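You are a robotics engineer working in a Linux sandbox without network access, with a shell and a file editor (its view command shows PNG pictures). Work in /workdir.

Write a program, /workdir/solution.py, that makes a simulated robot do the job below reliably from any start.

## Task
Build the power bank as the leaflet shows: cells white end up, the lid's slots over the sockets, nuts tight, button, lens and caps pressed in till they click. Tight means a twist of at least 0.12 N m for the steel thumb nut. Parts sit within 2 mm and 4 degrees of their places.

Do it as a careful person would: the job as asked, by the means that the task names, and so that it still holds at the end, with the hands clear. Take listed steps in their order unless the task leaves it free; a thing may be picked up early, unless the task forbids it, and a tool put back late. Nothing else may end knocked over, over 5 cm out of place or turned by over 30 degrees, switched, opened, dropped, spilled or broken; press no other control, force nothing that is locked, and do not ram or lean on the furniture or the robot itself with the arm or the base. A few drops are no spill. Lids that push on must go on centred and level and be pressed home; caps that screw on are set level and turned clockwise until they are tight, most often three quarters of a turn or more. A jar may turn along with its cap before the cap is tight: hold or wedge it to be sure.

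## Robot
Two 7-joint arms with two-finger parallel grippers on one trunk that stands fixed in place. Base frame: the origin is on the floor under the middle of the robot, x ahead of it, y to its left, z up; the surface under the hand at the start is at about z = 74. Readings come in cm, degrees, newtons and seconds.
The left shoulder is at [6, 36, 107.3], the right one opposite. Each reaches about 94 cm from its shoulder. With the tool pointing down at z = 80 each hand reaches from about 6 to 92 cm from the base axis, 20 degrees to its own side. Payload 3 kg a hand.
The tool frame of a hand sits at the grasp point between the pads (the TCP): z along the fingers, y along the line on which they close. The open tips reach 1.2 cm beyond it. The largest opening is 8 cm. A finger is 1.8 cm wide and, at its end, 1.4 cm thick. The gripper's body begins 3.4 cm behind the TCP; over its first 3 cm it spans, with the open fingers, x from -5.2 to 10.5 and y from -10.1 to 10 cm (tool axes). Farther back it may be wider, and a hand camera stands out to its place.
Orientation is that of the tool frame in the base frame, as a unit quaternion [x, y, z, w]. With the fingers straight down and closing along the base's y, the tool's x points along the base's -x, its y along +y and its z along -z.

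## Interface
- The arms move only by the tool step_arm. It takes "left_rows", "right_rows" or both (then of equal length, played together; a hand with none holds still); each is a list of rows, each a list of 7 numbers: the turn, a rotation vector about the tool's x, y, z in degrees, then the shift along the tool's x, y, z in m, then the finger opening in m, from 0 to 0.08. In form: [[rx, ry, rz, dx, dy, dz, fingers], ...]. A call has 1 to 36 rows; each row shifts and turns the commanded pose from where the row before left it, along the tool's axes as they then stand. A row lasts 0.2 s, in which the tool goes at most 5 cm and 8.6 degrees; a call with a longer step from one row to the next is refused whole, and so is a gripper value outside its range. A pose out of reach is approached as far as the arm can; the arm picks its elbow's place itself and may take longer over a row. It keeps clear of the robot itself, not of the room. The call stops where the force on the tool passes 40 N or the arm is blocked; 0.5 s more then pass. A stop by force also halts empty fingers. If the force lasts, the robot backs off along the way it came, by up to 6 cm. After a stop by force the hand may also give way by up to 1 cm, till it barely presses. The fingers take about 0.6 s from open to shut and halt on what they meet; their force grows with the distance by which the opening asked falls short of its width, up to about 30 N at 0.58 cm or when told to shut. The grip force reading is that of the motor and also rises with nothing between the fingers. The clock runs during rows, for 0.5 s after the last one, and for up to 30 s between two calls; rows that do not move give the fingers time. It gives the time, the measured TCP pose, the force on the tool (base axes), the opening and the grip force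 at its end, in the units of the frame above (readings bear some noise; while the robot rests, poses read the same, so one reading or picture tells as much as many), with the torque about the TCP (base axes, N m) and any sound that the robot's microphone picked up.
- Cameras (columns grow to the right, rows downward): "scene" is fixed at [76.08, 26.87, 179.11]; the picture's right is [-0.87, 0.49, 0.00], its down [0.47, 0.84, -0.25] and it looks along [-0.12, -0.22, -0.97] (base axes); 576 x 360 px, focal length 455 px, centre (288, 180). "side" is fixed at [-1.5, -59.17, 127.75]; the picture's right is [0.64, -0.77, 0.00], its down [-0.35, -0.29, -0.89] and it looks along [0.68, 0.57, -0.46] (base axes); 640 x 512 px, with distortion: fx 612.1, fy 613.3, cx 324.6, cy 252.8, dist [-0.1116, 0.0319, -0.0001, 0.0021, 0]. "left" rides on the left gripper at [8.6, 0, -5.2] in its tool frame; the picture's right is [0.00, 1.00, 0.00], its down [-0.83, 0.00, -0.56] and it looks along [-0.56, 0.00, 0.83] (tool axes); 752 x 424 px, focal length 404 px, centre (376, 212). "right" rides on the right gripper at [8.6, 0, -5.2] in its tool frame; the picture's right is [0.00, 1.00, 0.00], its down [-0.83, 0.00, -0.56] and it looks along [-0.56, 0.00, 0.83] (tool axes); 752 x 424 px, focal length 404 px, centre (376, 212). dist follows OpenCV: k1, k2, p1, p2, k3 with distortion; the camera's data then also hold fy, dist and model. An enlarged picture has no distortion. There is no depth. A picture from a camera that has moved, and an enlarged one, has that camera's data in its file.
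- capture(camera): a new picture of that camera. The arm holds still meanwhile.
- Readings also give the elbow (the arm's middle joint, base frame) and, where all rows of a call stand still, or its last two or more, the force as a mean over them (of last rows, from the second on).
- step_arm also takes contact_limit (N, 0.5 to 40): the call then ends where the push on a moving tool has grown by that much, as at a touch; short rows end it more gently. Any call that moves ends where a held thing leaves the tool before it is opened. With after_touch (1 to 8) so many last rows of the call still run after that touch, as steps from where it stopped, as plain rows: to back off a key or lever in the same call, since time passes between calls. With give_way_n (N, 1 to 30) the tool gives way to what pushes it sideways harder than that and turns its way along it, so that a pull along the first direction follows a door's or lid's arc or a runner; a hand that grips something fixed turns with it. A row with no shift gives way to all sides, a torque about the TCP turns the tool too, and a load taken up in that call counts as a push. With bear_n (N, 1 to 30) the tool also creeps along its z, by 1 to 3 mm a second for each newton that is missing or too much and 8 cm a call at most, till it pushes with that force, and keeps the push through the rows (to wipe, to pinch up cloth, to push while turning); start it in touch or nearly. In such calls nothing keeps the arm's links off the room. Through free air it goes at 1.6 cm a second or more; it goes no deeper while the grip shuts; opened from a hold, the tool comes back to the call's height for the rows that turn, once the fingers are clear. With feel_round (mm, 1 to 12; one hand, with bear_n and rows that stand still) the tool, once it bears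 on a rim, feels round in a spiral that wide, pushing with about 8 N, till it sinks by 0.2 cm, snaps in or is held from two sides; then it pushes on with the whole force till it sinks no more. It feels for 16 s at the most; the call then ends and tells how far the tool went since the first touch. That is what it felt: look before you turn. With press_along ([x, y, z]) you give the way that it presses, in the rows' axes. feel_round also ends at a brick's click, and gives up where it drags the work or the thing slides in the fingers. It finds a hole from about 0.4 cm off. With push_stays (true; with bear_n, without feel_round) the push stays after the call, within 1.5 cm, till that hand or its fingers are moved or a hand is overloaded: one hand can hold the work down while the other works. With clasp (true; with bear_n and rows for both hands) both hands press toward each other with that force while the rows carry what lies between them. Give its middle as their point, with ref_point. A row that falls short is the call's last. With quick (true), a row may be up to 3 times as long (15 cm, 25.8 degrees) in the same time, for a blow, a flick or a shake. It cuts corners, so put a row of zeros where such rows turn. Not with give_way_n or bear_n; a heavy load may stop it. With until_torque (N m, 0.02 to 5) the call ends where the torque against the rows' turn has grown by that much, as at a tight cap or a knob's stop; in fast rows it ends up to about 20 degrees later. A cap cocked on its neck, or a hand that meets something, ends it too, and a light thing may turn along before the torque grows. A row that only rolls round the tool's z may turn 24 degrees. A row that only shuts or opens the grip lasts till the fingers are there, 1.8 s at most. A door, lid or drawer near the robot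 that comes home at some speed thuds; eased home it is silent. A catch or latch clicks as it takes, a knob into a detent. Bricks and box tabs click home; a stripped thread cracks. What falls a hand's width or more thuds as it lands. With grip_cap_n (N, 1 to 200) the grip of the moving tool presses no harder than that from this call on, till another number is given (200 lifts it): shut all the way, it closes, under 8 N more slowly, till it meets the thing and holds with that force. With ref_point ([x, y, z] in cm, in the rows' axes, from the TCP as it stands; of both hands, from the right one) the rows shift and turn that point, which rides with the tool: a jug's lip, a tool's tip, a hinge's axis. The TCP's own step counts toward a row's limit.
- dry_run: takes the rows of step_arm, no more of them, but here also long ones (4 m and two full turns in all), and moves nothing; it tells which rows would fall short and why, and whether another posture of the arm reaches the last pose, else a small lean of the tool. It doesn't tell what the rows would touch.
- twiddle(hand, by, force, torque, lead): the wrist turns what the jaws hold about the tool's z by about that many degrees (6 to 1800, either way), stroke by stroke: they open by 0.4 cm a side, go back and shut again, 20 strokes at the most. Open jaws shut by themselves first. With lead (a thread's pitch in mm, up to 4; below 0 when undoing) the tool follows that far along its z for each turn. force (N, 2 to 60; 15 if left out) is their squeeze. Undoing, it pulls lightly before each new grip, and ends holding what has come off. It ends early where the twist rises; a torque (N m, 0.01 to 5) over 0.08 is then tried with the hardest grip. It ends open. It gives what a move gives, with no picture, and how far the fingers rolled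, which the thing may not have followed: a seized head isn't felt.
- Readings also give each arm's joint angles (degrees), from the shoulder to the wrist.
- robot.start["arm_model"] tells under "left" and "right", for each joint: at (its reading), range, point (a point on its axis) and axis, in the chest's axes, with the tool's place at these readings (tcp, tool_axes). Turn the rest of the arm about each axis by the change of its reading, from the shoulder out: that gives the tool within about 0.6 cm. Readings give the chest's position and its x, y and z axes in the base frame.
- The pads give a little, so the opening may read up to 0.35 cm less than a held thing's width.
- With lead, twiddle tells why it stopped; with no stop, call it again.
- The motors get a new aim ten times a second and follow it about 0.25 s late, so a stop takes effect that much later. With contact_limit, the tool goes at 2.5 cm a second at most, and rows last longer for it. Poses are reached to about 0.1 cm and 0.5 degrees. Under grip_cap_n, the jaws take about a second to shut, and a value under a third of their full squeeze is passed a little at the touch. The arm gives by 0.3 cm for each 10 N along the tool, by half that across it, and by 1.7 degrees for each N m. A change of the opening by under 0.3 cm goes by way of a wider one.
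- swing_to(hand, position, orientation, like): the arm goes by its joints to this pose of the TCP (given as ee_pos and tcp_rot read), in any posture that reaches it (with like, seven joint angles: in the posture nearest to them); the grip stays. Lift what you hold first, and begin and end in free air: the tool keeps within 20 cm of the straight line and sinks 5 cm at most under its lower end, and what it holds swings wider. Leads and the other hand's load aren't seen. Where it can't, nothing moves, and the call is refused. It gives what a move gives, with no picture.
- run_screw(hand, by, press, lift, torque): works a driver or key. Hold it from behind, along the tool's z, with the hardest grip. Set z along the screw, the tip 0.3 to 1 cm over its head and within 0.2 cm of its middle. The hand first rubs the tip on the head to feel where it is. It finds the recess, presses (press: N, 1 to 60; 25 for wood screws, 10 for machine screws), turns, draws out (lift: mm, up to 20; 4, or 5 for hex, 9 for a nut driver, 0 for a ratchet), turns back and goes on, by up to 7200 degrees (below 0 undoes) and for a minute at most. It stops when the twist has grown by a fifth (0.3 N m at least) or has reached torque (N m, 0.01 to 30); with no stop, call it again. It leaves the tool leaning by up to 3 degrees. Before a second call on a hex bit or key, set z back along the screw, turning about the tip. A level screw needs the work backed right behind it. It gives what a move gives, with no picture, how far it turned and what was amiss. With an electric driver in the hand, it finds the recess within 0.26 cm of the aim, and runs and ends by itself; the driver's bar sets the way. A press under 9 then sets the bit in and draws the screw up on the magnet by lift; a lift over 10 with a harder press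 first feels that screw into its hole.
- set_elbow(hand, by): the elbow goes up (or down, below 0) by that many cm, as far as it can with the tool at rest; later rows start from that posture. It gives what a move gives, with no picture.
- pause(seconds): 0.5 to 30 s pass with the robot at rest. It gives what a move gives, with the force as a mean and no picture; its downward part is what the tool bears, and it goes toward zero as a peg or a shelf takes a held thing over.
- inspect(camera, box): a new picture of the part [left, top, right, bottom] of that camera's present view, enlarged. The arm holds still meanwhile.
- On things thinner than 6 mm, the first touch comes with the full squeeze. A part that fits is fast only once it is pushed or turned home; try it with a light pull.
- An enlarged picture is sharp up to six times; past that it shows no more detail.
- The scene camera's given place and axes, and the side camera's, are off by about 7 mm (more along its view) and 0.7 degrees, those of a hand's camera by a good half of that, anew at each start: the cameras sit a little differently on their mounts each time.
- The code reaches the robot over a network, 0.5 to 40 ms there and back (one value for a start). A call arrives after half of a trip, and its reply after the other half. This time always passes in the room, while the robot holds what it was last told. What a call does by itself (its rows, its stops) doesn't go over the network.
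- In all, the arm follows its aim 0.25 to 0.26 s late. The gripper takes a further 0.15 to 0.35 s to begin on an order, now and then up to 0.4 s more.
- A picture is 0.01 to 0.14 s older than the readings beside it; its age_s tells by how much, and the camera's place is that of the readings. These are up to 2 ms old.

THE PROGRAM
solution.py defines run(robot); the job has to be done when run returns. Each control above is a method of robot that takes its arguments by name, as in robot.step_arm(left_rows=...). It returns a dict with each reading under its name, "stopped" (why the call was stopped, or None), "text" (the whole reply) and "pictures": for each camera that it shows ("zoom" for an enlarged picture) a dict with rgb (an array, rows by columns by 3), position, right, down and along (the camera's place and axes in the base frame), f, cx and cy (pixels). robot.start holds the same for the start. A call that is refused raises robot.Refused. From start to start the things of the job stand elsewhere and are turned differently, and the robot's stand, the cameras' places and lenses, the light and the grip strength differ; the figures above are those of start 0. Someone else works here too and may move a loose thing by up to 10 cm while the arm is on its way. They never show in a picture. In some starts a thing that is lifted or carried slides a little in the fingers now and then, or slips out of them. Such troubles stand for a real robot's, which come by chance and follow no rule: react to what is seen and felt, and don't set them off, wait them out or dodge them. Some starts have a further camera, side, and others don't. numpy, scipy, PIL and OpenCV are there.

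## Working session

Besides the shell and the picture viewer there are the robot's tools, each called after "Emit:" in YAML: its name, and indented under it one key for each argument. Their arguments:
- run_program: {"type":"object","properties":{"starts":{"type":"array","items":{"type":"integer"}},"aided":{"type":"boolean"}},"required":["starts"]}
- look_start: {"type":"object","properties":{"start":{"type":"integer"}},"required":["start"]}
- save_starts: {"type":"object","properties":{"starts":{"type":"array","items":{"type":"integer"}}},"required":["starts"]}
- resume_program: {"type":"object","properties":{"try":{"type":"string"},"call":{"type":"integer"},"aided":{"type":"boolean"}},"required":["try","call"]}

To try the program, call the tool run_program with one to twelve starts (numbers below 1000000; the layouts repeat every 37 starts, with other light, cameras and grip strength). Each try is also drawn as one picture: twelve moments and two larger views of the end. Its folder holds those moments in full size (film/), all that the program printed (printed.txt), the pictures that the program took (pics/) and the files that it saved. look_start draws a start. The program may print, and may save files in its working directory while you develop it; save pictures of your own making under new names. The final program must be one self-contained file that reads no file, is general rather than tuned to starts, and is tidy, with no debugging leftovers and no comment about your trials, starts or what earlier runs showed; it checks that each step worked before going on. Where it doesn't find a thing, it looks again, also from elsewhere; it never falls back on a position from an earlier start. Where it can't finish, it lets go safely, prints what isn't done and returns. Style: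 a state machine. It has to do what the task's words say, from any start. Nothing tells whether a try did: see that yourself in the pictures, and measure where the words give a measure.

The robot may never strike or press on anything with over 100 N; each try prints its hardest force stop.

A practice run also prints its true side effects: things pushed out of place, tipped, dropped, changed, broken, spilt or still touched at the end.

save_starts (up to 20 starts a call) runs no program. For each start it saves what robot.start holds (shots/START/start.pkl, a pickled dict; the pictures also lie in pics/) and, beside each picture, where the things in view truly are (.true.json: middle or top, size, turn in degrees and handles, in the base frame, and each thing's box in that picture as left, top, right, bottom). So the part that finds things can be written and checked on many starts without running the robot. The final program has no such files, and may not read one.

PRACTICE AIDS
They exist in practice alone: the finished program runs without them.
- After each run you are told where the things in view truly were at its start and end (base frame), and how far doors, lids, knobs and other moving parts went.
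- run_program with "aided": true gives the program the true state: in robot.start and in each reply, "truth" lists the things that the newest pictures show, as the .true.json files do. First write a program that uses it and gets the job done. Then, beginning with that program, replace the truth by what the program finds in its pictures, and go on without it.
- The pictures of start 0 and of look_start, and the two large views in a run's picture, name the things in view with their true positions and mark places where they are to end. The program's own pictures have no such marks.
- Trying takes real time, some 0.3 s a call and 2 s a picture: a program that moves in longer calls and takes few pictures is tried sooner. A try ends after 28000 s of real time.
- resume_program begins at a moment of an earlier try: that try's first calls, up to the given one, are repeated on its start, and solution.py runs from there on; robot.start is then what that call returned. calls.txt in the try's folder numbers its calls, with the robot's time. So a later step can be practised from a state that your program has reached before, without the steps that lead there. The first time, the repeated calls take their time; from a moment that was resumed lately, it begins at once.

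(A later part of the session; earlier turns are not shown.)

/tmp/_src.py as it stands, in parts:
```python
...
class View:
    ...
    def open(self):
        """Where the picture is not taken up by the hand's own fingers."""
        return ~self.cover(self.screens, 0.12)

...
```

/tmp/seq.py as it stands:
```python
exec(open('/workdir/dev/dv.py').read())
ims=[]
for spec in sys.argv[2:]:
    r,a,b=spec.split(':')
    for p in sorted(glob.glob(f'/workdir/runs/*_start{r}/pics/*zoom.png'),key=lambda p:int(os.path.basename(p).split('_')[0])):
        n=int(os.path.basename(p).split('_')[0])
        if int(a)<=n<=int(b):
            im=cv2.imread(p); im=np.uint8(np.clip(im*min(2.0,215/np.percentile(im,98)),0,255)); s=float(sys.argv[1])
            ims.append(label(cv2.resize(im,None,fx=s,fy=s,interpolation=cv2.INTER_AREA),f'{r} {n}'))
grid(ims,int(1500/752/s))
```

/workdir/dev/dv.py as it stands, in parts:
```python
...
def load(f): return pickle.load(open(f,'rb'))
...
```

View /workdir/v/b.png

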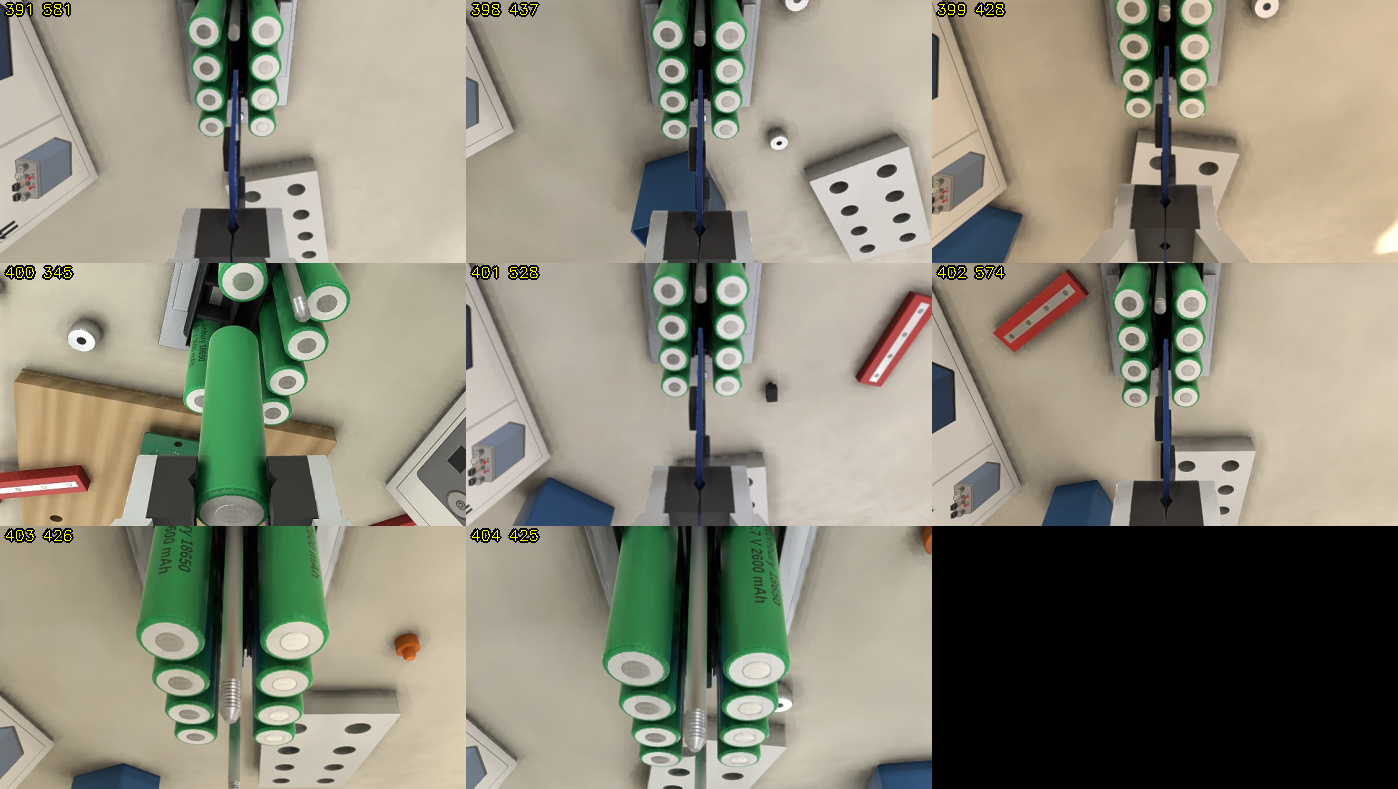

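View /workdir/v/a.png

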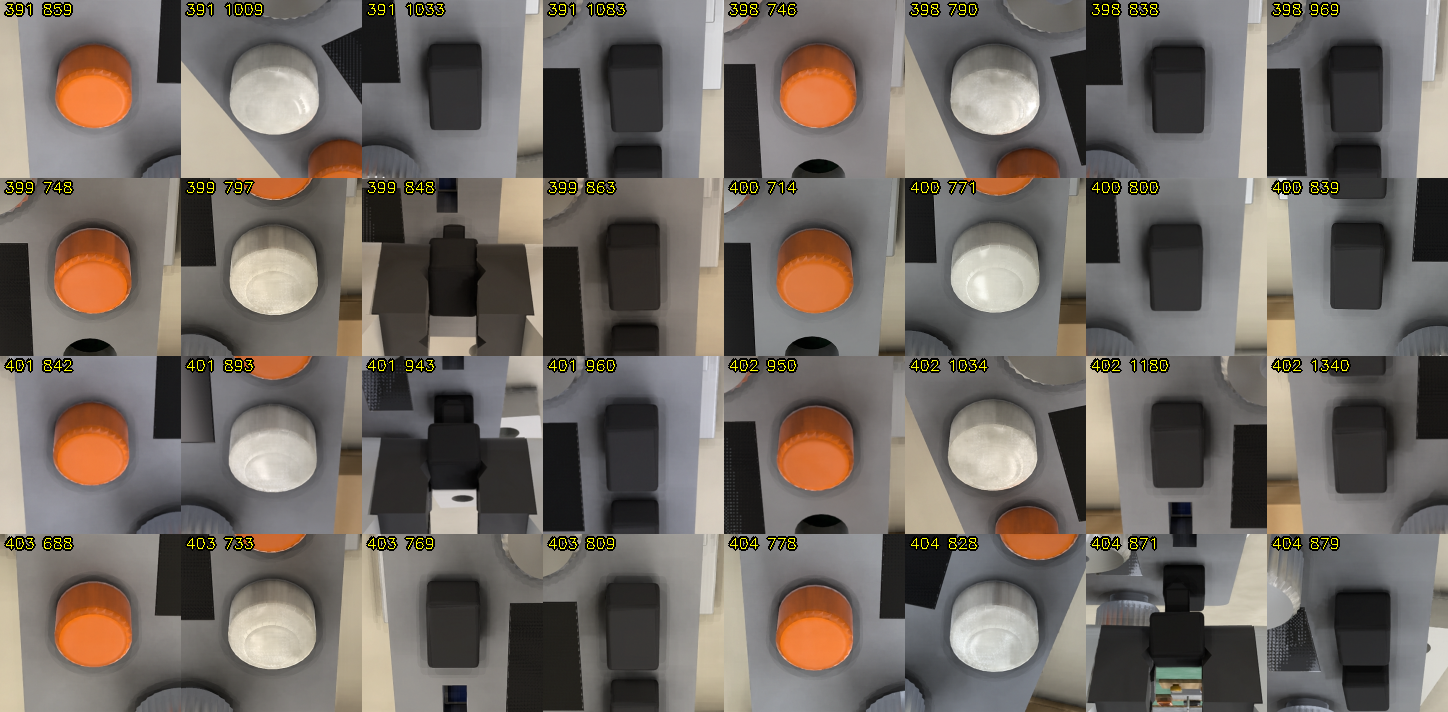

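```bash
cd /workdir && export OMP_NUM_THREADS=1 && md5sum solution.py && python3 /tmp/seq.py .39 400:372:430 404:840:890
```

```text
0999e75ff10c8fa6c0e48038e91393c7  solution.py
```

View /workdir/v/a.png

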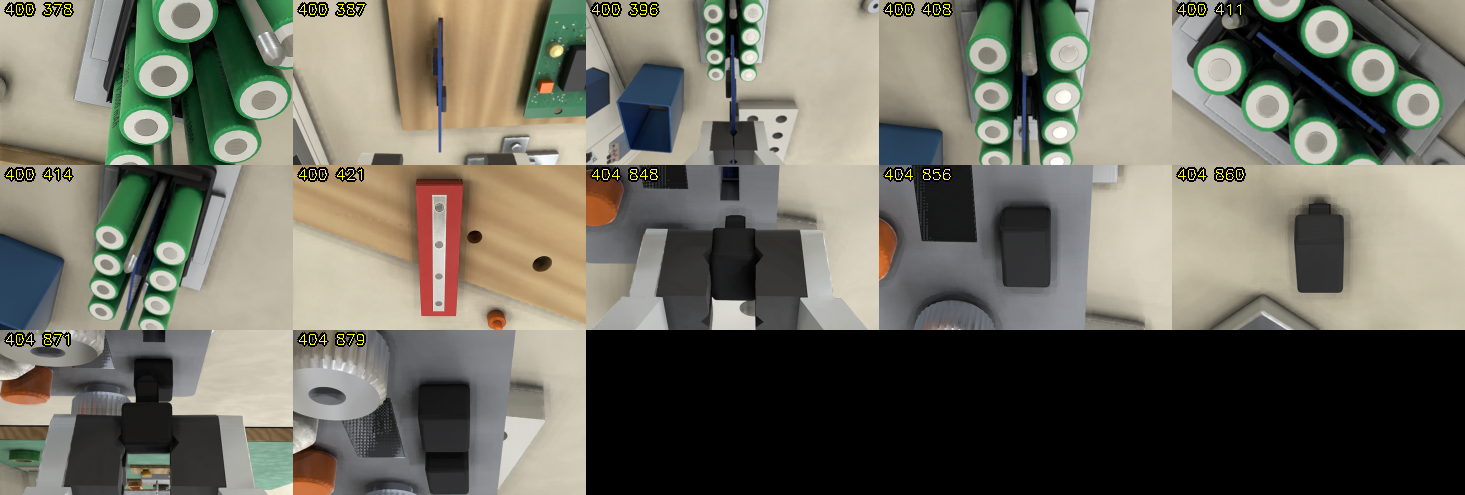

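Emit:
run_program:
  starts: [405,406,407,408,409,410]
  aided: false

```text
start 405: the program ran to its end; ended at 1460 s after 832 calls; force stops 0; side effects: none; picture: runs/062_start405/film.png
truly, at the start (base frame, cm): lithium cell middle [75.7, 39.3, 77.2], turned 52.0 degrees; lithium cell middle [59.4, 22.0, 77.2], turned 23.0 degrees; lithium cell middle [66.9, 22.4, 77.6], turned 10.0 degrees; lithium cell middle [63.0, 7.6, 77.2], turned -163.0 degrees; lithium cell middle [86.0, 34.0, 77.2], turned 163.0 degrees; lithium cell middle [71.2, 27.3, 77.6], turned 151.0 degrees; lithium cell middle [71.7, 22.9, 77.6], turned -162.0 degrees; lithium cell middle [68.5, 11.1, 77.2], turned 71.0 degrees; upright charging board middle [80.4, -15.1, 77.4], turned -90.0 degrees; contact bar middle [44.9, -27.6, 74.4], turned -121.0 degrees; contact bar middle [57.3, -14.4, 75.3], turned 175.0 degrees; socket board middle [71.7, -15.1, 76.7], turned -90.0 degrees; aluminium sleeve middle [83.1, 23.3, 77.9], turned 18.0 degrees; power bank lid middle [78.8, -29.1, 76.5], turned -90.0 degrees; steel thumb nut middle [54.7, -4.7, 74.6], turned -18.0 degrees; steel thumb nut middle [62.9, -0.1, 74.6], turned -30.0 degrees
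truly, at the end (base frame, cm): lithium cell middle [75.7, 3.1, 78.3], turned 66.0 degrees; lithium cell middle [75.7, 1.0, 78.3], turned -7.0 degrees; lithium cell middle [72.4, 1.0, 78.3], turned -21.0 degrees; lithium cell middle [75.6, -3.1, 78.3], turned 151.0 degrees; lithium cell middle [72.4, -1.1, 78.3], turned 88.0 degrees; lithium cell middle [72.4, 3.1, 78.3], turned -155.0 degrees; lithium cell middle [72.4, -3.1, 78.3], turned -123.0 degrees; lithium cell middle [75.7, -1.1, 78.3], turned 40.0 degrees; upright charging board middle [74.0, 0.0, 78.1], turned -90.0 degrees; contact bar middle [75.7, 0.0, 81.4], turned -90.0 degrees; contact bar middle [72.4, 0.0, 81.4], turned -89.0 degrees; socket board middle [74.0, 0.0, 82.4], turned -90.0 degrees; aluminium sleeve middle [74.0, 0.0, 79.0], turned -90.0 degrees; power bank lid middle [74.0, 0.0, 83.2], turned -90.0 degrees; steel thumb nut middle [74.0, 3.8, 84.2], turned -39.0 degrees; steel thumb nut middle [74.0, -3.8, 84.2], turned -24.0 degrees
Setback: the left hand was stopped on its way: stopped in row 1 (left hand): the held thing left the tool; the commanded pose is now the measured one.
The power bank is built.

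start 406: the program ran to its end; ended at 1437 s after 754 calls; force stops 0; side effects: none; picture: runs/062_start406/film.png
truly, at the start (base frame, cm): lithium cell middle [56.3, 36.3, 77.2], turned 50.0 degrees; lithium cell middle [49.9, 27.0, 77.2], turned 63.0 degrees; lithium cell middle [66.3, 26.6, 77.6], turned -1.0 degrees; lithium cell middle [56.9, 13.0, 77.2], turned -108.0 degrees; lithium cell middle [78.3, 37.3, 77.2], turned 171.0 degrees; lithium cell middle [71.5, 30.6, 77.6], turned 140.0 degrees; lithium cell middle [71.1, 26.2, 77.6], turned -173.0 degrees; lithium cell middle [81.4, 9.9, 77.2], turned -9.0 degrees; upright charging board middle [81.2, -12.0, 77.4], turned -90.0 degrees; contact bar middle [75.4, -39.5, 74.4], turned 50.0 degrees; contact bar middle [83.4, -2.7, 74.4], turned 8.0 degrees; socket board middle [72.5, -12.0, 76.7], turned -90.0 degrees; aluminium sleeve middle [83.3, 18.9, 77.9], turned 95.0 degrees; power bank lid middle [79.5, -26.0, 76.5], turned -90.0 degrees; steel thumb nut middle [69.7, -22.1, 76.0], turned 143.0 degrees; steel thumb nut middle [65.3, 15.8, 74.6], turned 36.0 degrees
truly, at the end (base frame, cm): lithium cell middle [75.6, 8.1, 78.3], turned 51.0 degrees; lithium cell middle [75.6, 6.0, 78.3], turned 34.0 degrees; lithium cell middle [72.3, 6.0, 78.3], turned -27.0 degrees; lithium cell middle [75.6, 3.9, 78.3], turned -124.0 degrees; lithium cell middle [75.6, 1.8, 78.3], turned -144.0 degrees; lithium cell middle [72.4, 8.1, 78.3], turned -154.0 degrees; lithium cell middle [72.3, 1.8, 78.3], turned -137.0 degrees; lithium cell middle [72.3, 3.9, 78.3], turned 34.0 degrees; upright charging board middle [73.9, 5.0, 78.1], turned -90.0 degrees; contact bar middle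 [72.3, 4.9, 81.4], turned 90.0 degrees; contact bar middle [75.6, 4.9, 81.4], turned -90.0 degrees; socket board middle [74.0, 5.0, 82.4], turned -90.0 degrees; aluminium sleeve middle [73.9, 5.0, 79.0], turned 90.0 degrees; power bank lid middle [74.0, 4.9, 83.2], turned -90.0 degrees; steel thumb nut middle [74.0, 1.2, 84.2], turned 121.0 degrees; steel thumb nut middle [74.0, 8.8, 84.2], turned 1.0 degrees
The power bank is built.

start 407: the program ran to its end; ended at 1398 s after 823 calls; force stops 0; side effects: none; picture: runs/062_start407/film.png
truly, at the start (base frame, cm): lithium cell middle [56.5, 39.7, 77.2], turned 61.0 degrees; lithium cell middle [51.1, 18.5, 77.6], turned -53.0 degrees; lithium cell middle [50.4, 14.1, 77.6], turned -6.0 degrees; lithium cell middle [49.6, 9.8, 77.6], turned 41.0 degrees; lithium cell middle [69.9, 34.7, 77.2], turned 99.0 degrees; lithium cell middle [69.1, 23.9, 77.2], turned -16.0 degrees; lithium cell middle [55.1, 13.3, 77.6], turned -178.0 degrees; lithium cell middle [58.2, 2.9, 77.2], turned -129.0 degrees; upright charging board middle [76.2, -12.0, 77.4], turned -90.0 degrees; contact bar middle [60.7, -37.9, 74.4], turned 8.0 degrees; contact bar middle [81.7, -18.2, 74.4], turned 103.0 degrees; socket board middle [67.5, -12.0, 76.7], turned -90.0 degrees; aluminium sleeve middle [77.5, 24.6, 77.9], turned -53.0 degrees; power bank lid middle [74.5, -26.0, 76.5], turned -90.0 degrees; steel thumb nut middle [62.9, 18.7, 74.6], turned 131.0 degrees; steel thumb nut middle [39.2, -23.0, 74.6], turned -148.0 degrees
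truly, at the end (base frame, cm): lithium cell middle [70.7, 6.1, 78.3], turned 16.0 degrees; lithium cell middle [67.4, 6.1, 78.3], turned -75.0 degrees; lithium cell middle [67.4, 1.9, 78.3], turned 49.0 degrees; lithium cell middle [67.4, 4.0, 78.3], turned 21.0 degrees; lithium cell middle [70.7, 8.2, 78.3], turned 99.0 degrees; lithium cell middle [70.7, 4.0, 78.3], turned -78.0 degrees; lithium cell middle [67.4, 8.2, 78.3], turned -93.0 degrees; lithium cell middle [70.7, 1.8, 78.3], turned -54.0 degrees; upright charging board middle [69.1, 5.0, 78.1], turned -90.0 degrees; contact bar middle [70.7, 5.0, 81.4], turned 90.0 degrees; contact bar middle [67.4, 5.0, 81.4], turned 90.0 degrees; socket board middle [69.0, 5.0, 82.4], turned -90.0 degrees; aluminium sleeve middle [69.0, 5.0, 79.0], turned -90.0 degrees; power bank lid middle [69.0, 5.1, 83.2], turned -90.0 degrees; steel thumb nut middle [69.0, 1.2, 84.2], turned 78.0 degrees; steel thumb nut middle [69.0, 8.8, 84.2], turned -156.0 degrees
Setback: the sleeve is not where it was seen.
The power bank is built.

start 408: the program ran to its end; ended at 1403 s after 801 calls; force stops 0; side effects: none; picture: runs/062_start408/film.png
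truly, at the start (base frame, cm): lithium cell middle [45.3, 18.7, 77.2], turned -35.0 degrees; lithium cell middle [60.6, 20.2, 77.6], turned -43.0 degrees; lithium cell middle [54.8, 18.1, 77.2], turned -36.0 degrees; lithium cell middle [51.4, 7.6, 77.2], turned -117.0 degrees; lithium cell middle [72.0, 23.8, 77.2], turned -160.0 degrees; lithium cell middle [65.4, 20.2, 77.6], turned 145.0 degrees; lithium cell middle [61.2, 3.6, 77.2], turned 47.0 degrees; lithium cell middle [78.4, 0.8, 77.2], turned 165.0 degrees; upright charging board middle [75.1, -23.6, 77.4], turned -91.0 degrees; contact bar middle [58.7, -10.0, 74.4], turned -125.0 degrees; contact bar middle [44.7, -42.0, 74.4], turned 37.0 degrees; socket board middle [66.4, -23.4, 76.7], turned -91.0 degrees; aluminium sleeve middle [82.0, 28.1, 77.9], turned 96.0 degrees; power bank lid middle [73.1, -37.6, 76.5], turned -91.0 degrees; steel thumb nut middle [65.3, -33.5, 76.0], turned -53.0 degrees; steel thumb nut middle [71.8, -20.9, 76.0], turned -58.0 degrees
truly, at the end (base frame, cm): lithium cell middle [70.7, -6.0, 78.3], turned -51.0 degrees; lithium cell middle [67.4, -8.1, 78.3], turned 1.0 degrees; lithium cell middle [70.7, -3.9, 78.3], turned -35.0 degrees; lithium cell middle [70.7, -8.1, 78.3], turned -162.0 degrees; lithium cell middle [67.3, -1.8, 78.3], turned -100.0 degrees; lithium cell middle [67.4, -3.9, 78.3], turned 129.0 degrees; lithium cell middle [70.7, -1.8, 78.3], turned 93.0 degrees; lithium cell middle [67.4, -6.0, 78.3], turned 123.0 degrees; upright charging board middle [69.0, -5.0, 78.1], turned -90.0 degrees; contact bar middle [67.4, -5.0, 81.4], turned -90.0 degrees; contact bar middle [70.7, -4.9, 81.4], turned 90.0 degrees; socket board middle [69.0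, -4.9, 82.4], turned -90.0 degrees; aluminium sleeve middle [69.1, -5.0, 79.0], turned 90.0 degrees; power bank lid middle [69.0, -5.0, 83.2], turned -90.0 degrees; steel thumb nut middle [69.0, -8.8, 84.2], turned -67.0 degrees; steel thumb nut middle [69.0, -1.2, 84.2], turned -79.0 degrees
The power bank is built.

start 409: the program ran to its end; ended at 1218 s after 978 calls; force stops 0; side effects: none; picture: runs/062_start409/film.png
truly, at the start (base frame, cm): lithium cell middle [47.6, 21.2, 77.2], turned 70.0 degrees; lithium cell middle [60.6, 15.2, 77.6], turned -43.0 degrees; lithium cell middle [60.6, 10.8, 77.6], turned 4.0 degrees; lithium cell middle [46.2, -6.9, 77.2], turned -160.0 degrees; lithium cell middle [85.9, 17.1, 77.2], turned -92.0 degrees; lithium cell middle [65.4, 15.2, 77.6], turned 145.0 degrees; lithium cell middle [65.4, 10.8, 77.6], turned -168.0 degrees; lithium cell middle [78.1, -2.9, 77.2], turned 39.0 degrees; upright charging board middle [76.2, -27.0, 77.4], turned -90.0 degrees; contact bar middle [94.2, -37.8, 74.4], turned 104.0 degrees; contact bar middle [71.4, -49.9, 74.4], turned -176.0 degrees; socket board middle [67.5, -27.0, 76.7], turned -90.0 degrees; aluminium sleeve middle [75.2, 10.0, 77.9], turned -50.0 degrees; power bank lid middle [74.5, -41.0, 76.5], turned -90.0 degrees; steel thumb nut middle [72.7, -22.8, 76.0], turned 36.0 degrees; steel thumb nut middle [60.3, -15.6, 74.6], turned 140.0 degrees
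truly, at the end (base frame, cm): lithium cell middle [70.7, -13.2, 78.3], turned -4.0 degrees; lithium cell middle [70.7, -11.0, 78.3], turned -13.0 degrees; lithium cell middle [70.7, -9.0, 78.3], turned 35.0 degrees; lithium cell middle [70.7, -6.8, 78.3], turned 125.0 degrees; lithium cell middle [67.3, -11.1, 78.3], turned -152.0 degrees; lithium cell middle [67.3, -6.9, 78.3], turned -154.0 degrees; lithium cell middle [67.4, -13.2, 78.3], turned 87.0 degrees; lithium cell middle [67.4, -9.0, 78.3], turned 55.0 degrees; upright charging board middle [69.0, -10.1, 78.1], turned -90.0 degrees; contact bar middle [100.3, -37.5, 74.4], turned 103.0 degrees; contact bar middle [70.7, -10.0, 81.4], turned -90.0 degrees; socket board middle [67.5, -27.0, 76.7], turned -90.0 degrees; aluminium sleeve middle [75.2, 10.0, 77.9], turned -50.0 degrees; power bank lid middle [74.5, -41.0, 76.5], turned -90.0 degrees; steel thumb nut middle [72.7, -22.8, 76.0], turned 36.0 degrees; steel thumb nut middle [60.3, -15.6, 74.6], turned 140.0 degrees
Setback: no contact bar is to be seen.
Setback: no contact bar is to be seen.
Setback: no contact bar is to be seen.
Setback: no contact bar is to be seen.
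Setback: no contact bar is to be seen.
Setback: no contact bar is to be seen.
Setback: no contact bar is to be seen.
Setback: no contact bar is to be seen.
Stopped because no contact bar is to be seen. Not put in: 1 x contact bar, 1 x socket board, 1 x sleeve, 1 x lid, 2 x nut, 1 x button, 1 x lens, 2 x cap.

start 410: the program ran to its end; ended at 1403 s after 779 calls; force stops 1, the hardest at 40 N; side effects: none; picture: runs/062_start410/film.png
truly, at the start (base frame, cm): lithium cell middle [48.5, 29.0, 77.2], turned -32.0 degrees; lithium cell middle [50.5, 17.2, 77.6], turned -62.0 degrees; lithium cell middle [49.1, 13.0, 77.6], turned -15.0 degrees; lithium cell middle [47.6, 8.9, 77.6], turned 32.0 degrees; lithium cell middle [80.7, 16.0, 77.2], turned 12.0 degrees; lithium cell middle [81.0, 23.3, 77.2], turned 158.0 degrees; lithium cell middle [53.6, 11.4, 77.6], turned 173.0 degrees; lithium cell middle [62.4, 3.8, 77.2], turned 83.0 degrees; upright charging board middle [76.2, -22.0, 77.4], turned -90.0 degrees; contact bar middle [50.8, -26.1, 74.4], turned -124.0 degrees; contact bar middle [43.1, -40.0, 74.4], turned 78.0 degrees; socket board middle [67.5, -22.0, 76.7], turned -90.0 degrees; aluminium sleeve middle [79.7, -6.5, 77.9], turned -116.0 degrees; power bank lid middle [74.5, -36.0, 76.5], turned -90.0 degrees; steel thumb nut middle [61.2, -27.4, 76.0], turned 114.0 degrees; steel thumb nut middle [43.4, -31.6, 74.6], turned -12.0 degrees
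truly, at the end (base frame, cm): lithium cell middle [70.6, -8.2, 78.3], turned -94.0 degrees; lithium cell middle [67.4, -8.1, 78.3], turned -164.0 degrees; lithium cell middle [67.4, -6.0, 78.3], turned -35.0 degrees; lithium cell middle [67.4, -3.9, 78.3], turned 34.0 degrees; lithium cell middle [67.4, -1.8, 78.3], turned 73.0 degrees; lithium cell middle [70.6, -3.9, 78.3], turned 125.0 degrees; lithium cell middle [70.6, -6.0, 78.3], turned 163.0 degrees; lithium cell middle [70.7, -1.8, 78.3], turned 127.0 degrees; upright charging board middle [68.9, -5.0, 78.1], turned -90.0 degrees; contact bar middle [70.6, -5.0, 81.4], turned -90.0 degrees; contact bar middle [67.4, -4.9, 81.4], turned 90.0 degrees; socket board middle [69.0, -5.0, 82.4], turned -90.0 degrees; aluminium sleeve middle [69.0, -5.0, 79.0], turned -91.0 degrees; power bank lid middle [69.0, -5.0, 83.2], turned -91.0 degrees; steel thumb nut middle [69.0, -8.8, 84.2], turned 90.0 degrees; steel thumb nut middle [69.0, -1.2, 84.2], turned -16.0 degrees
The power bank is built.
```

```bash
cd /workdir && export OMP_NUM_THREADS=1 && md5sum solution.py runs/062_start409/solution.py && python3 /tmp/fin.py 062 cells 405,406,407,408,410; python3 /tmp/fin.py 062 end 405,406,407,408,410; for d in runs/062_*; do echo $d $(grep -c twiddle $d/calls.txt); done; ls runs/062_start409/film; grep -n -i -E "stop|force" runs/062_start410/calls.txt | head; sed -n '/def drag/,/def [a-z_]*(self, [a-z]/p' src/i_plan.py | head -60; grep -n "within_reach" src/*.py
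```

```text
0999e75ff10c8fa6c0e48038e91393c7  solution.py
0999e75ff10c8fa6c0e48038e91393c7  runs/062_start409/solution.py
runs/062_start405 10
runs/062_start406 8
runs/062_start407 8
runs/062_start408 8
runs/062_start409 0
runs/062_start410 10
00_0s.png
01_48s.png
02_101s.png
03_147s.png
04_210s.png
05_300s.png
06_372s.png
07_516s.png
08_718s.png
09_940s.png
10_1047s.png
11_1218s.png
    def drag(self, part):
        """Slides a flat part under the fingertips toward where it can be gripped, one or two straight legs away."""
        site, skin = self.site(part, 26), part.skin
        presses = self.presses(site, part)
        stuck = max(site.fine.intrusion(skin, 0), 0) + 0.1
        rest = max(self.kind.rests, key=lambda rest: rest[2, :3] @ part.pose[2, :3])
        heading = yaw_of(part.pose @ inverse(rest))

        def legs(start, step, lengths):
            for way in (turn(EZ, heading + angle)[:3, 0] for angle in range(0, 360, step)):
                free = itertools.takewhile(lambda t: site.fine.intrusion(skin + start + t * way, 0) < stuck,
                                           np.arange(0.5, 20, 0.5))
                yield from (t * way for t in free if t in lengths)

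        @cache
        def ending(x, y):
            end = Part(self.kind, self.kind.resting(rest, part.middle[0] + x, part.middle[1] + y, TABLE, heading))
            if site.fine.intrusion(end.skin, 0.7) > 0.05:
                return math.inf
            move = self.snatch(end, site, 45, (0, 28, -28)) if self.kind is not SLEEVE else cheapest(
                self.at("pick", site, hand, hold, end, end.pose @ t, None)
                for hand, hold, t in itertools.product(self.rig.hands, SLEEVE.holds, SLEEVE.turns))
            return move.cost if move else math.inf

        @cache
        def sliding(*slide):
            for cost, hand, tool, _ in sorted(presses, key=lambda press: press[0] - 0.2 * press[3] @ unit(slide)):
                if all(hand.reaches(pose) and site.stance(hand, pose, 0.0, fits=SHUT)
                       for pose in (shift(*(t * np.array(slide))) @ tool for t in (1, 0.6, 0.3))):
                    return Move("drag", DRAG_COST + cost, hand, tool, 0.0, part, None, slide=np.array(slide))
            return None

        firsts = [np.zeros(3), *legs(np.zeros(3), 45, (3, 6, 9))] if presses else []
        ways = [(0.15 * (np.linalg.norm(first) + np.linalg.norm(second)) + first.any(),
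                 first if first.any() else second, first + second)
                for first in firsts for second in legs(first, 15, (3, 4.5, 6, 9, 12, 15, 18))]
        least, best = math.inf, None
        for effort, slide, whole in sorted(ways, key=lambda way: way[0]):
            if effort < least and (cost := effort + ending(*np.round(whole[:2] / 1.5) * 1.5)) < least and (move := sliding(*slide)):
                least, best = cost, move
        return best

    def outlook(self, node):
src/g_finding.py:139:        if within_reach(point):
src/g_finding.py:143:def within_reach(point):
```

View /workdir/runs/062_start409/film.png

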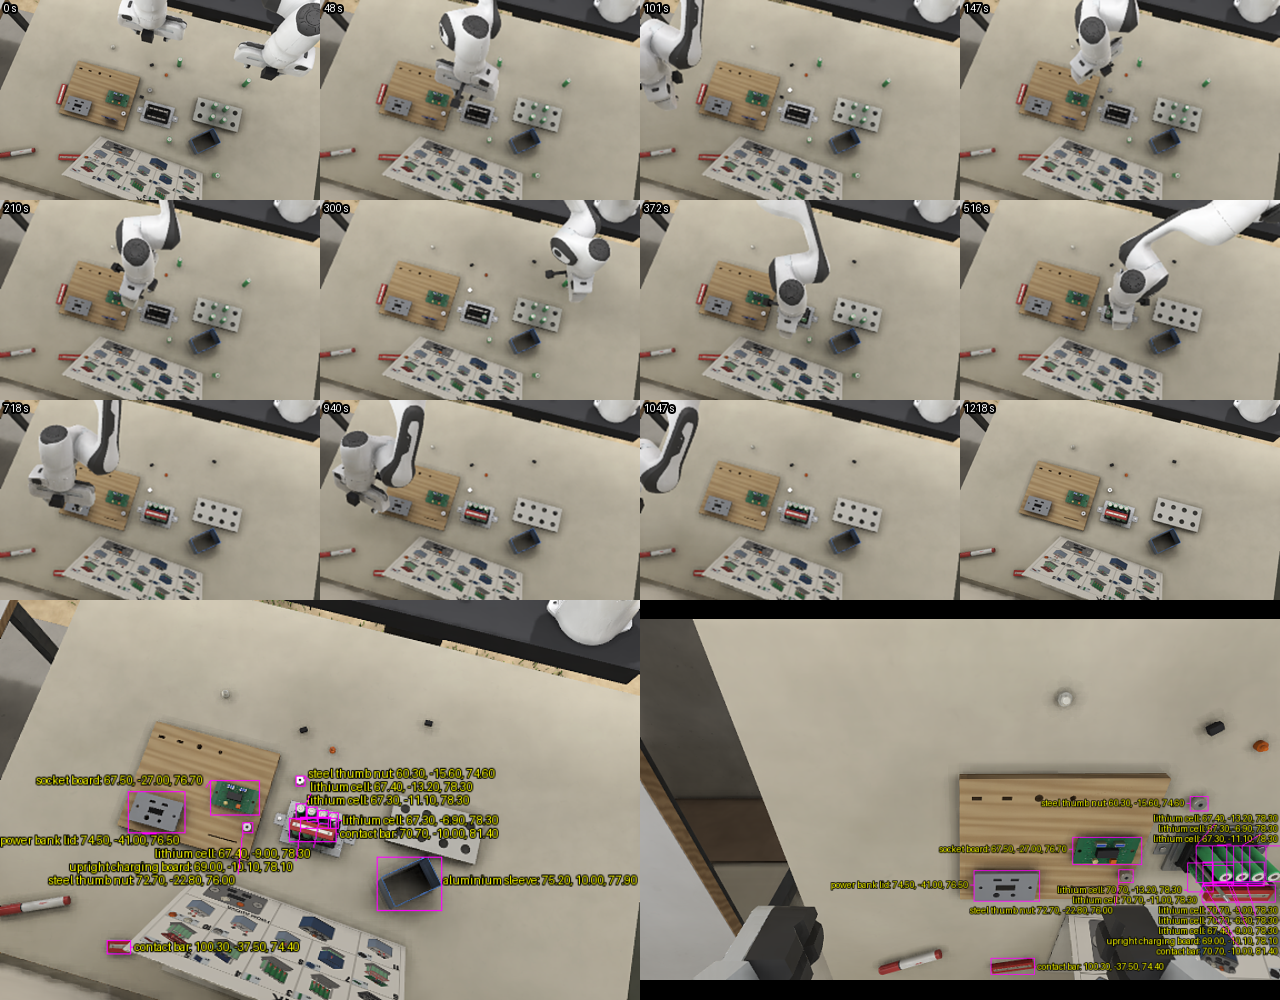

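View /workdir/v/b.png

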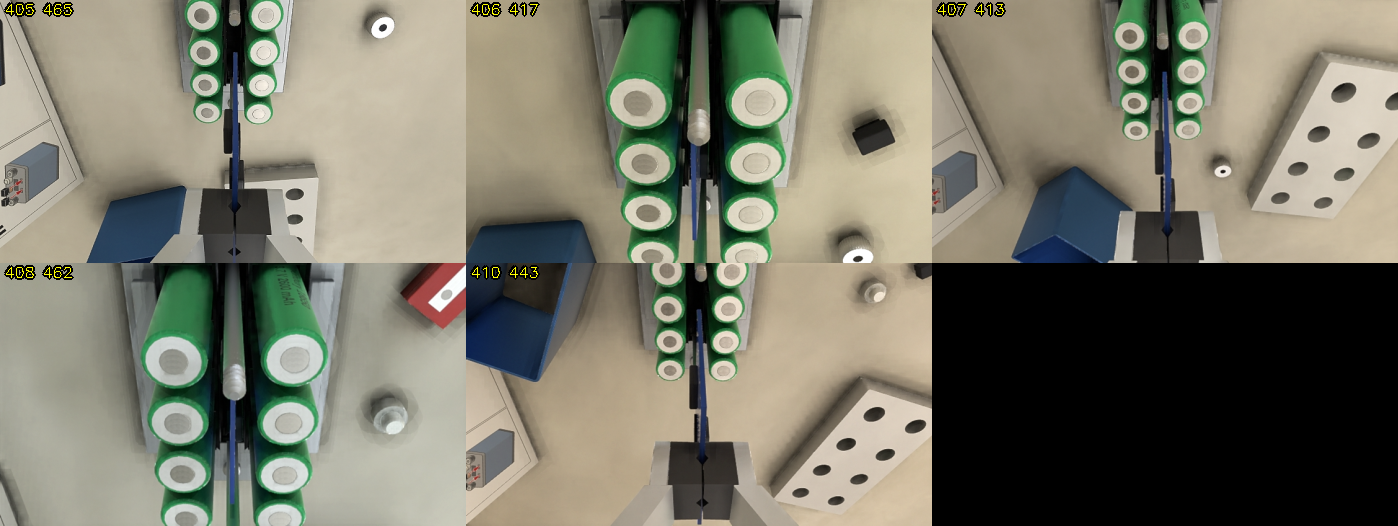

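View /workdir/v/a.png

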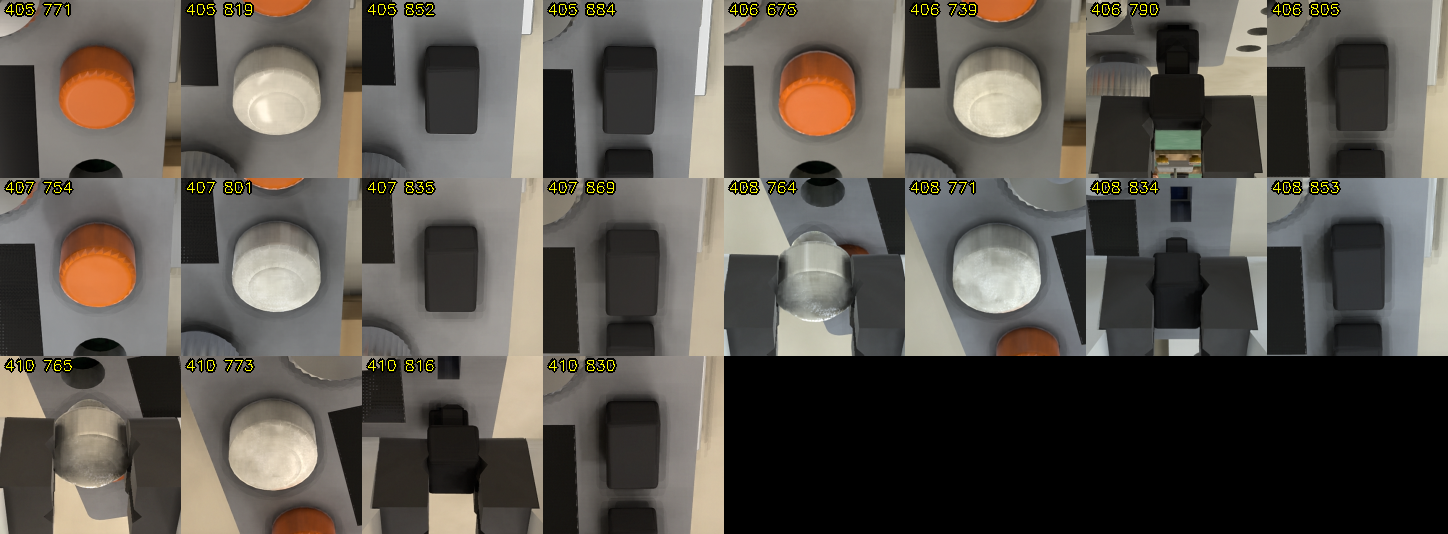

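```bash
cd /workdir && export OMP_NUM_THREADS=1 && awk '$2>=560 && $2<=730' runs/062_start409/calls.txt | awk '{printf "%s:%s:%s ",$1,$2,substr($4,1,4)}'; echo; python3 - <<'EOF'
import json,glob,os,numpy as np
for j in sorted(glob.glob('/workdir/runs/062_start409/pics/*.json'),key=lambda p:int(os.path.basename(p).split('_')[0])):
    n=int(os.path.basename(j).split('_')[0])
    if 500<n<720:
        d=json.load(open(j))
        if 'position' not in d: continue
        p=np.array(d['position']); ray=np.array(d['along'])+np.array(d['right'])*(376-d['cx'])/d['f']+np.array(d['down'])*(212-d['cy'])/d['f']
        hit=p+ray*(74.5-p[2])/ray[2]
        if hit[0]>84 and hit[1]<-25: print(os.path.basename(j),p,hit.round(1),round(d['f']))
EOF
python3 /tmp/seq.py .39 408:725:772 410:725:774; cat runs/062_start410/printed.txt; grep -n -A6 -B12 twiddle runs/062_start410/calls.txt | awk '{printf "%s:%s ",$2,substr($4,1,4)}'
```

```text
413:571.0:dry_ 414:574.1:step 415:574.2:insp 416:575.7:step 417:579.1:step 418:582.3:step 419:584.6:step 420:586.2:step 421:586.2:dry_ 422:588.8:step 423:588.8:insp 424:588.9:dry_ 425:592.6:step 426:592.6:insp 427:592.9:dry_ 428:597.6:step 429:597.7:insp 430:598.8:step 431:599.8:step 432:603.8:step 433:605.4:step 434:606.5:step 435:607.6:step 436:608.9:step 437:609.0:dry_ 438:613.3:step 439:613.3:insp 440:614.5:step 441:615.4:step 442:617.7:step 443:618.6:step 444:619.6:step 445:621.3:step 446:622.8:step 447:623.7:step 448:625.1:step 449:625.1:insp 450:629.9:dry_ 451:635.3:step 452:635.3:insp 453:636.5:step 454:639.7:step 455:643.7:step 456:647.5:step 457:649.0:step 458:649.0:dry_ 459:654.6:step 460:654.6:insp 461:654.6:dry_ 462:658.4:step 463:658.4:insp 464:662.4:dry_ 465:666.0:step 466:666.0:insp 467:666.0:dry_ 468:669.8:step 469:669.8:insp 470:673.9:dry_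 471:677.2:step 472:677.2:insp 473:677.3:dry_ 474:681.0:step 475:681.0:insp 476:689.5:dry_ 477:692.9:step 478:692.9:insp 479:692.9:dry_ 480:696.6:step 481:696.7:insp 482:700.6:dry_ 483:704.6:step 484:704.6:insp 485:704.6:dry_ 486:708.4:step 487:708.4:insp 488:718.1:step 489:720.5:swin 490:720.6:dry_ 491:722.1:step 492:728.6:step 493:728.6:capt 494:728.7:insp 495:728.7:insp 496:728.7:insp 497:728.8:insp 498:728.8:capt 499:728.8:insp 500:728.8:insp 501:728.9:insp 502:728.9:insp 
502_zoom.json [ 74.55 -51.12  93.74] [ 89.4 -39.4  74.5] 1063
505_zoom.json [ 71.61 -29.66  92.73] [ 89.2 -38.7  74.5] 1069
521_zoom.json [ 80.95 -57.61  95.65] [ 94.6 -41.2  74.5] 1240
524_zoom.json [ 67.32 -39.52  87.91] [ 93.9 -41.4  74.5] 1197
527_zoom.json [ 84.48 -55.41  98.91] [ 96.  -37.5  74.5] 1172
530_zoom.json [ 67.98 -40.59  89.35] [ 98.8 -38.3  74.5] 2411
567_zoom.json [ 78.96 -20.97 120.51] [ 89.7 -39.6  74.5] 719
574_zoom.json [ 79.93 -67.09  96.1 ] [ 95.5 -52.7  74.5] 1380
577_zoom.json [ 68.96 -47.26  88.09] [ 94.9 -52.8  74.5] 1186
581_zoom.json [ 84.12 -70.49  98.24] [ 97.3 -56.2  74.5] 1163
584_zoom.json [ 69.96 -53.66  88.19] [ 97.3 -56.2  74.5] 2014
617_right.json [ 87.97 -37.02 120.37] [ 88.1 -37.1  74.5] 404
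620_zoom.json [ 87.97 -37.02 120.37] [ 98.7 -55.9  74.5] 719
627_zoom.json [ 85.55 -66.81  99.17] [ 95.4 -52.6  74.5] 1116
631_zoom.json [ 75.96 -46.29  92.38] [ 94.9 -52.6  74.5] 923
634_zoom.json [ 81.87 -69.81  96.95] [ 97.1 -55.7  74.5] 1205
637_zoom.json [ 70.   -50.82  88.14] [ 97.  -55.5  74.5] 2079
674_zoom.json [ 79.02 -33.97 120.34] [ 89.8 -52.6  74.5] 719
682_zoom.json [ 83.54 -67.35  97.96] [ 95.5 -52.6  74.5] 1195
685_zoom.json [ 68.56 -51.38  88.44] [ 95.  -52.6  74.5] 1172
688_zoom.json [ 79.93 -69.13  95.56] [ 97.  -55.7  74.5] 1231
691_zoom.json [ 70.69 -48.25  88.23] [ 96.6 -55.   74.5] 1902
The power bank is built.
729.7:step 730.9:step 733.4:swin 733.4:dry_ 736.1:step 736.1:insp 737.6:step 738.5:step 739.4:step 740.3:step 741.2:step 742.6:step 783.8:twid 784.9:step 846.7:twid 847.8:step 848.7:step 849.6:step 850.5:step 851.5:step 907.9:twid 924.7:twid 936.7:twid 938.4:step 938.4:insp 938.6:dry_ 941.3:step 941.3:insp 942.5:step : 958.3:step 959.4:step 960.7:step 960.8:dry_ 963.7:step 963.7:insp 965.2:step 966.1:step 967.1:step 968.0:step 968.9:step 970.5:step 1012.1:twid 1013.6:step 1014.5:step 1015.4:step 1016.3:step 1017.2:step 1078.5:twid 1079.6:step 1135.8:twid 1152.0:twid 1165.2:twid 1166.9:step 1166.9:insp 1167.1:dry_ 1169.4:step 1169.4:insp 1169.5:dry_ 
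```

View /workdir/v/a.png

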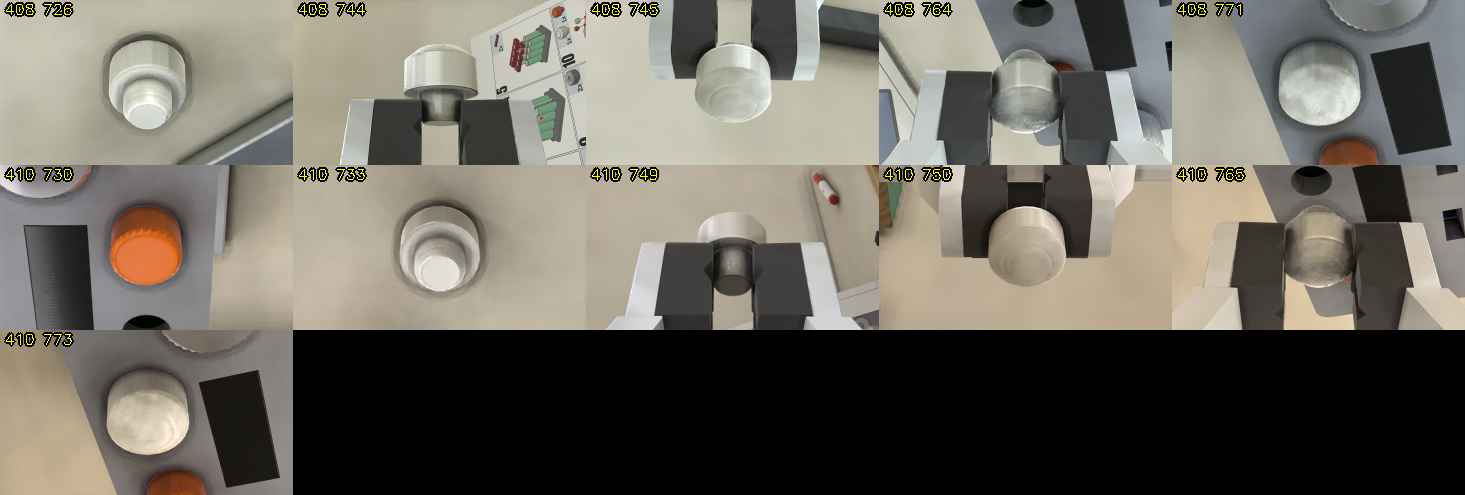

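```bash
cd /workdir && export OMP_NUM_THREADS=1 && python3 /tmp/seq.py .39 409:470:531 408:712:724; python3 - <<'EOF'
import json,glob,os,numpy as np
for j in sorted(glob.glob('/workdir/runs/062_start409/pics/*_zoom.json'),key=lambda p:int(os.path.basename(p).split('_')[0])):
    n=int(os.path.basename(j).split('_')[0])
    if 460<n<532:
        d=json.load(open(j)); p=np.array(d['position']); ray=np.array(d['along'])+np.array(d['right'])*(376-d['cx'])/d['f']+np.array(d['down'])*(212-d['cy'])/d['f']
        print(n,p,(p+ray*(74.5-p[2])/ray[2]).round(1))
EOF
sed -n '/    def drag(self):/,/return self.choose/p' src/k_job.py
```

```text
463 [ 56.2  -54.78  94.4 ] [ 69.3 -51.8  74.5]
466 [ 72.63 -65.29  94.32] [ 69.8 -51.9  74.5]
469 [ 61.37 -52.36  89.17] [ 69.4 -51.9  74.5]
480 [ 70.72 -18.75  92.1 ] [70.9 -3.8 74.5]
490 [ 70.7  -18.75  92.07] [70.9 -5.6 74.5]
493 [ 97.18 -41.11  93.78] [ 94.2 -37.7  74.5]
502 [ 74.55 -51.12  93.74] [ 89.4 -39.4  74.5]
505 [ 71.61 -29.66  92.73] [ 89.2 -38.7  74.5]
508 [ 56.6  -57.58  94.42] [ 67.6 -50.   74.5]
511 [ 75.73 -61.3   94.2 ] [ 68.4 -50.1  74.5]
515 [ 57.52 -58.13  95.3 ] [ 67.4 -48.   74.5]
518 [ 76.82 -58.12  95.14] [ 67.  -48.   74.5]
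521 [ 80.95 -57.61  95.65] [ 94.6 -41.2  74.5]
524 [ 67.32 -39.52  87.91] [ 93.9 -41.4  74.5]
527 [ 84.48 -55.41  98.91] [ 96.  -37.5  74.5]
530 [ 67.98 -40.59  89.35] [ 98.8 -38.3  74.5]
    def drag(self):
        move = self.move
        hand, part = move.hand, move.part
        tool = self.hover()
        self.bench.loose.remove(part)
        if not hand.move(raised(tool, 1.5), pace=0.5, rest=0, contact_limit=TOUCH):
            hand.move(raised(tool, -0.8), pace=0.15, contact_limit=TOUCH - 1)
        if hand.pose[2, 3] > tool[2, 3] + 0.6:
            raise Setback(f"the {hand.name} hand met something on its way down to the {part.kind.name}")
        hand.bear(6, shift(*move.slide) @ hand.aim, pace=0.4)
        hand.move(raised(hand.aim, 5), pace=1.5)
        leeway = (0.25 if part.kind.small else 0.15) * np.linalg.norm(move.slide)
        self.bench.loose.append(Part(part.kind, shift(*0.85 * move.slide) @ part.pose, 1.0, leeway=leeway))
        return self.choose
```

View /workdir/v/a.png

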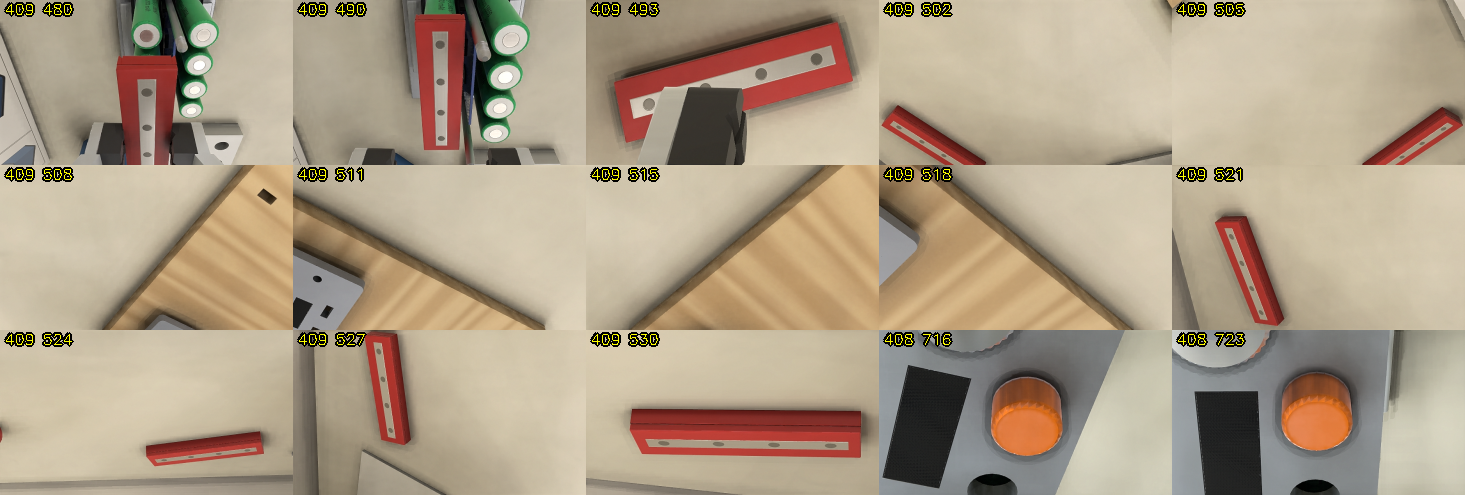

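```bash
cd /workdir && python3 - <<'EOF'
import json,numpy as np,cv2
for n in (493,502,505,521,524,527,530):
    j=f'/workdir/runs/062_start409/pics/{n}_zoom.json'; d=json.load(open(j)); im=cv2.imread(j[:-4]+'png').astype(int)
    v,u=np.nonzero(im[...,2]>1.9*im[...,1]); keep=u>30; u,v=u[keep],v[keep]
    p=np.array(d['position']); ray=np.array(d['along'])+np.outer((u-d['cx'])/d['f'],d['right'])+np.outer((v-d['cy'])/d['f'],d['down'])
    hit=p+ray*((74.6-p[2])/ray[:,2])[:,None]; print(n,'red pixels lie at',np.median(hit,0).round(1)[:2])
EOF
md5sum solution.py runs/061_start398/solution.py runs/062_start410/solution.py; python3 -m py_compile solution.py && echo compiles
```

```text
493 red pixels lie at [ 94.5 -38.6]
502 red pixels lie at [100.  -38.2]
505 red pixels lie at [ 99.8 -36.7]
521 red pixels lie at [100.2 -38. ]
524 red pixels lie at [ 99.8 -37.5]
527 red pixels lie at [100.2 -38.1]
530 red pixels lie at [ 99.8 -37.6]
0999e75ff10c8fa6c0e48038e91393c7  solution.py
0999e75ff10c8fa6c0e48038e91393c7  runs/061_start398/solution.py
0999e75ff10c8fa6c0e48038e91393c7  runs/062_start410/solution.py
compiles
```

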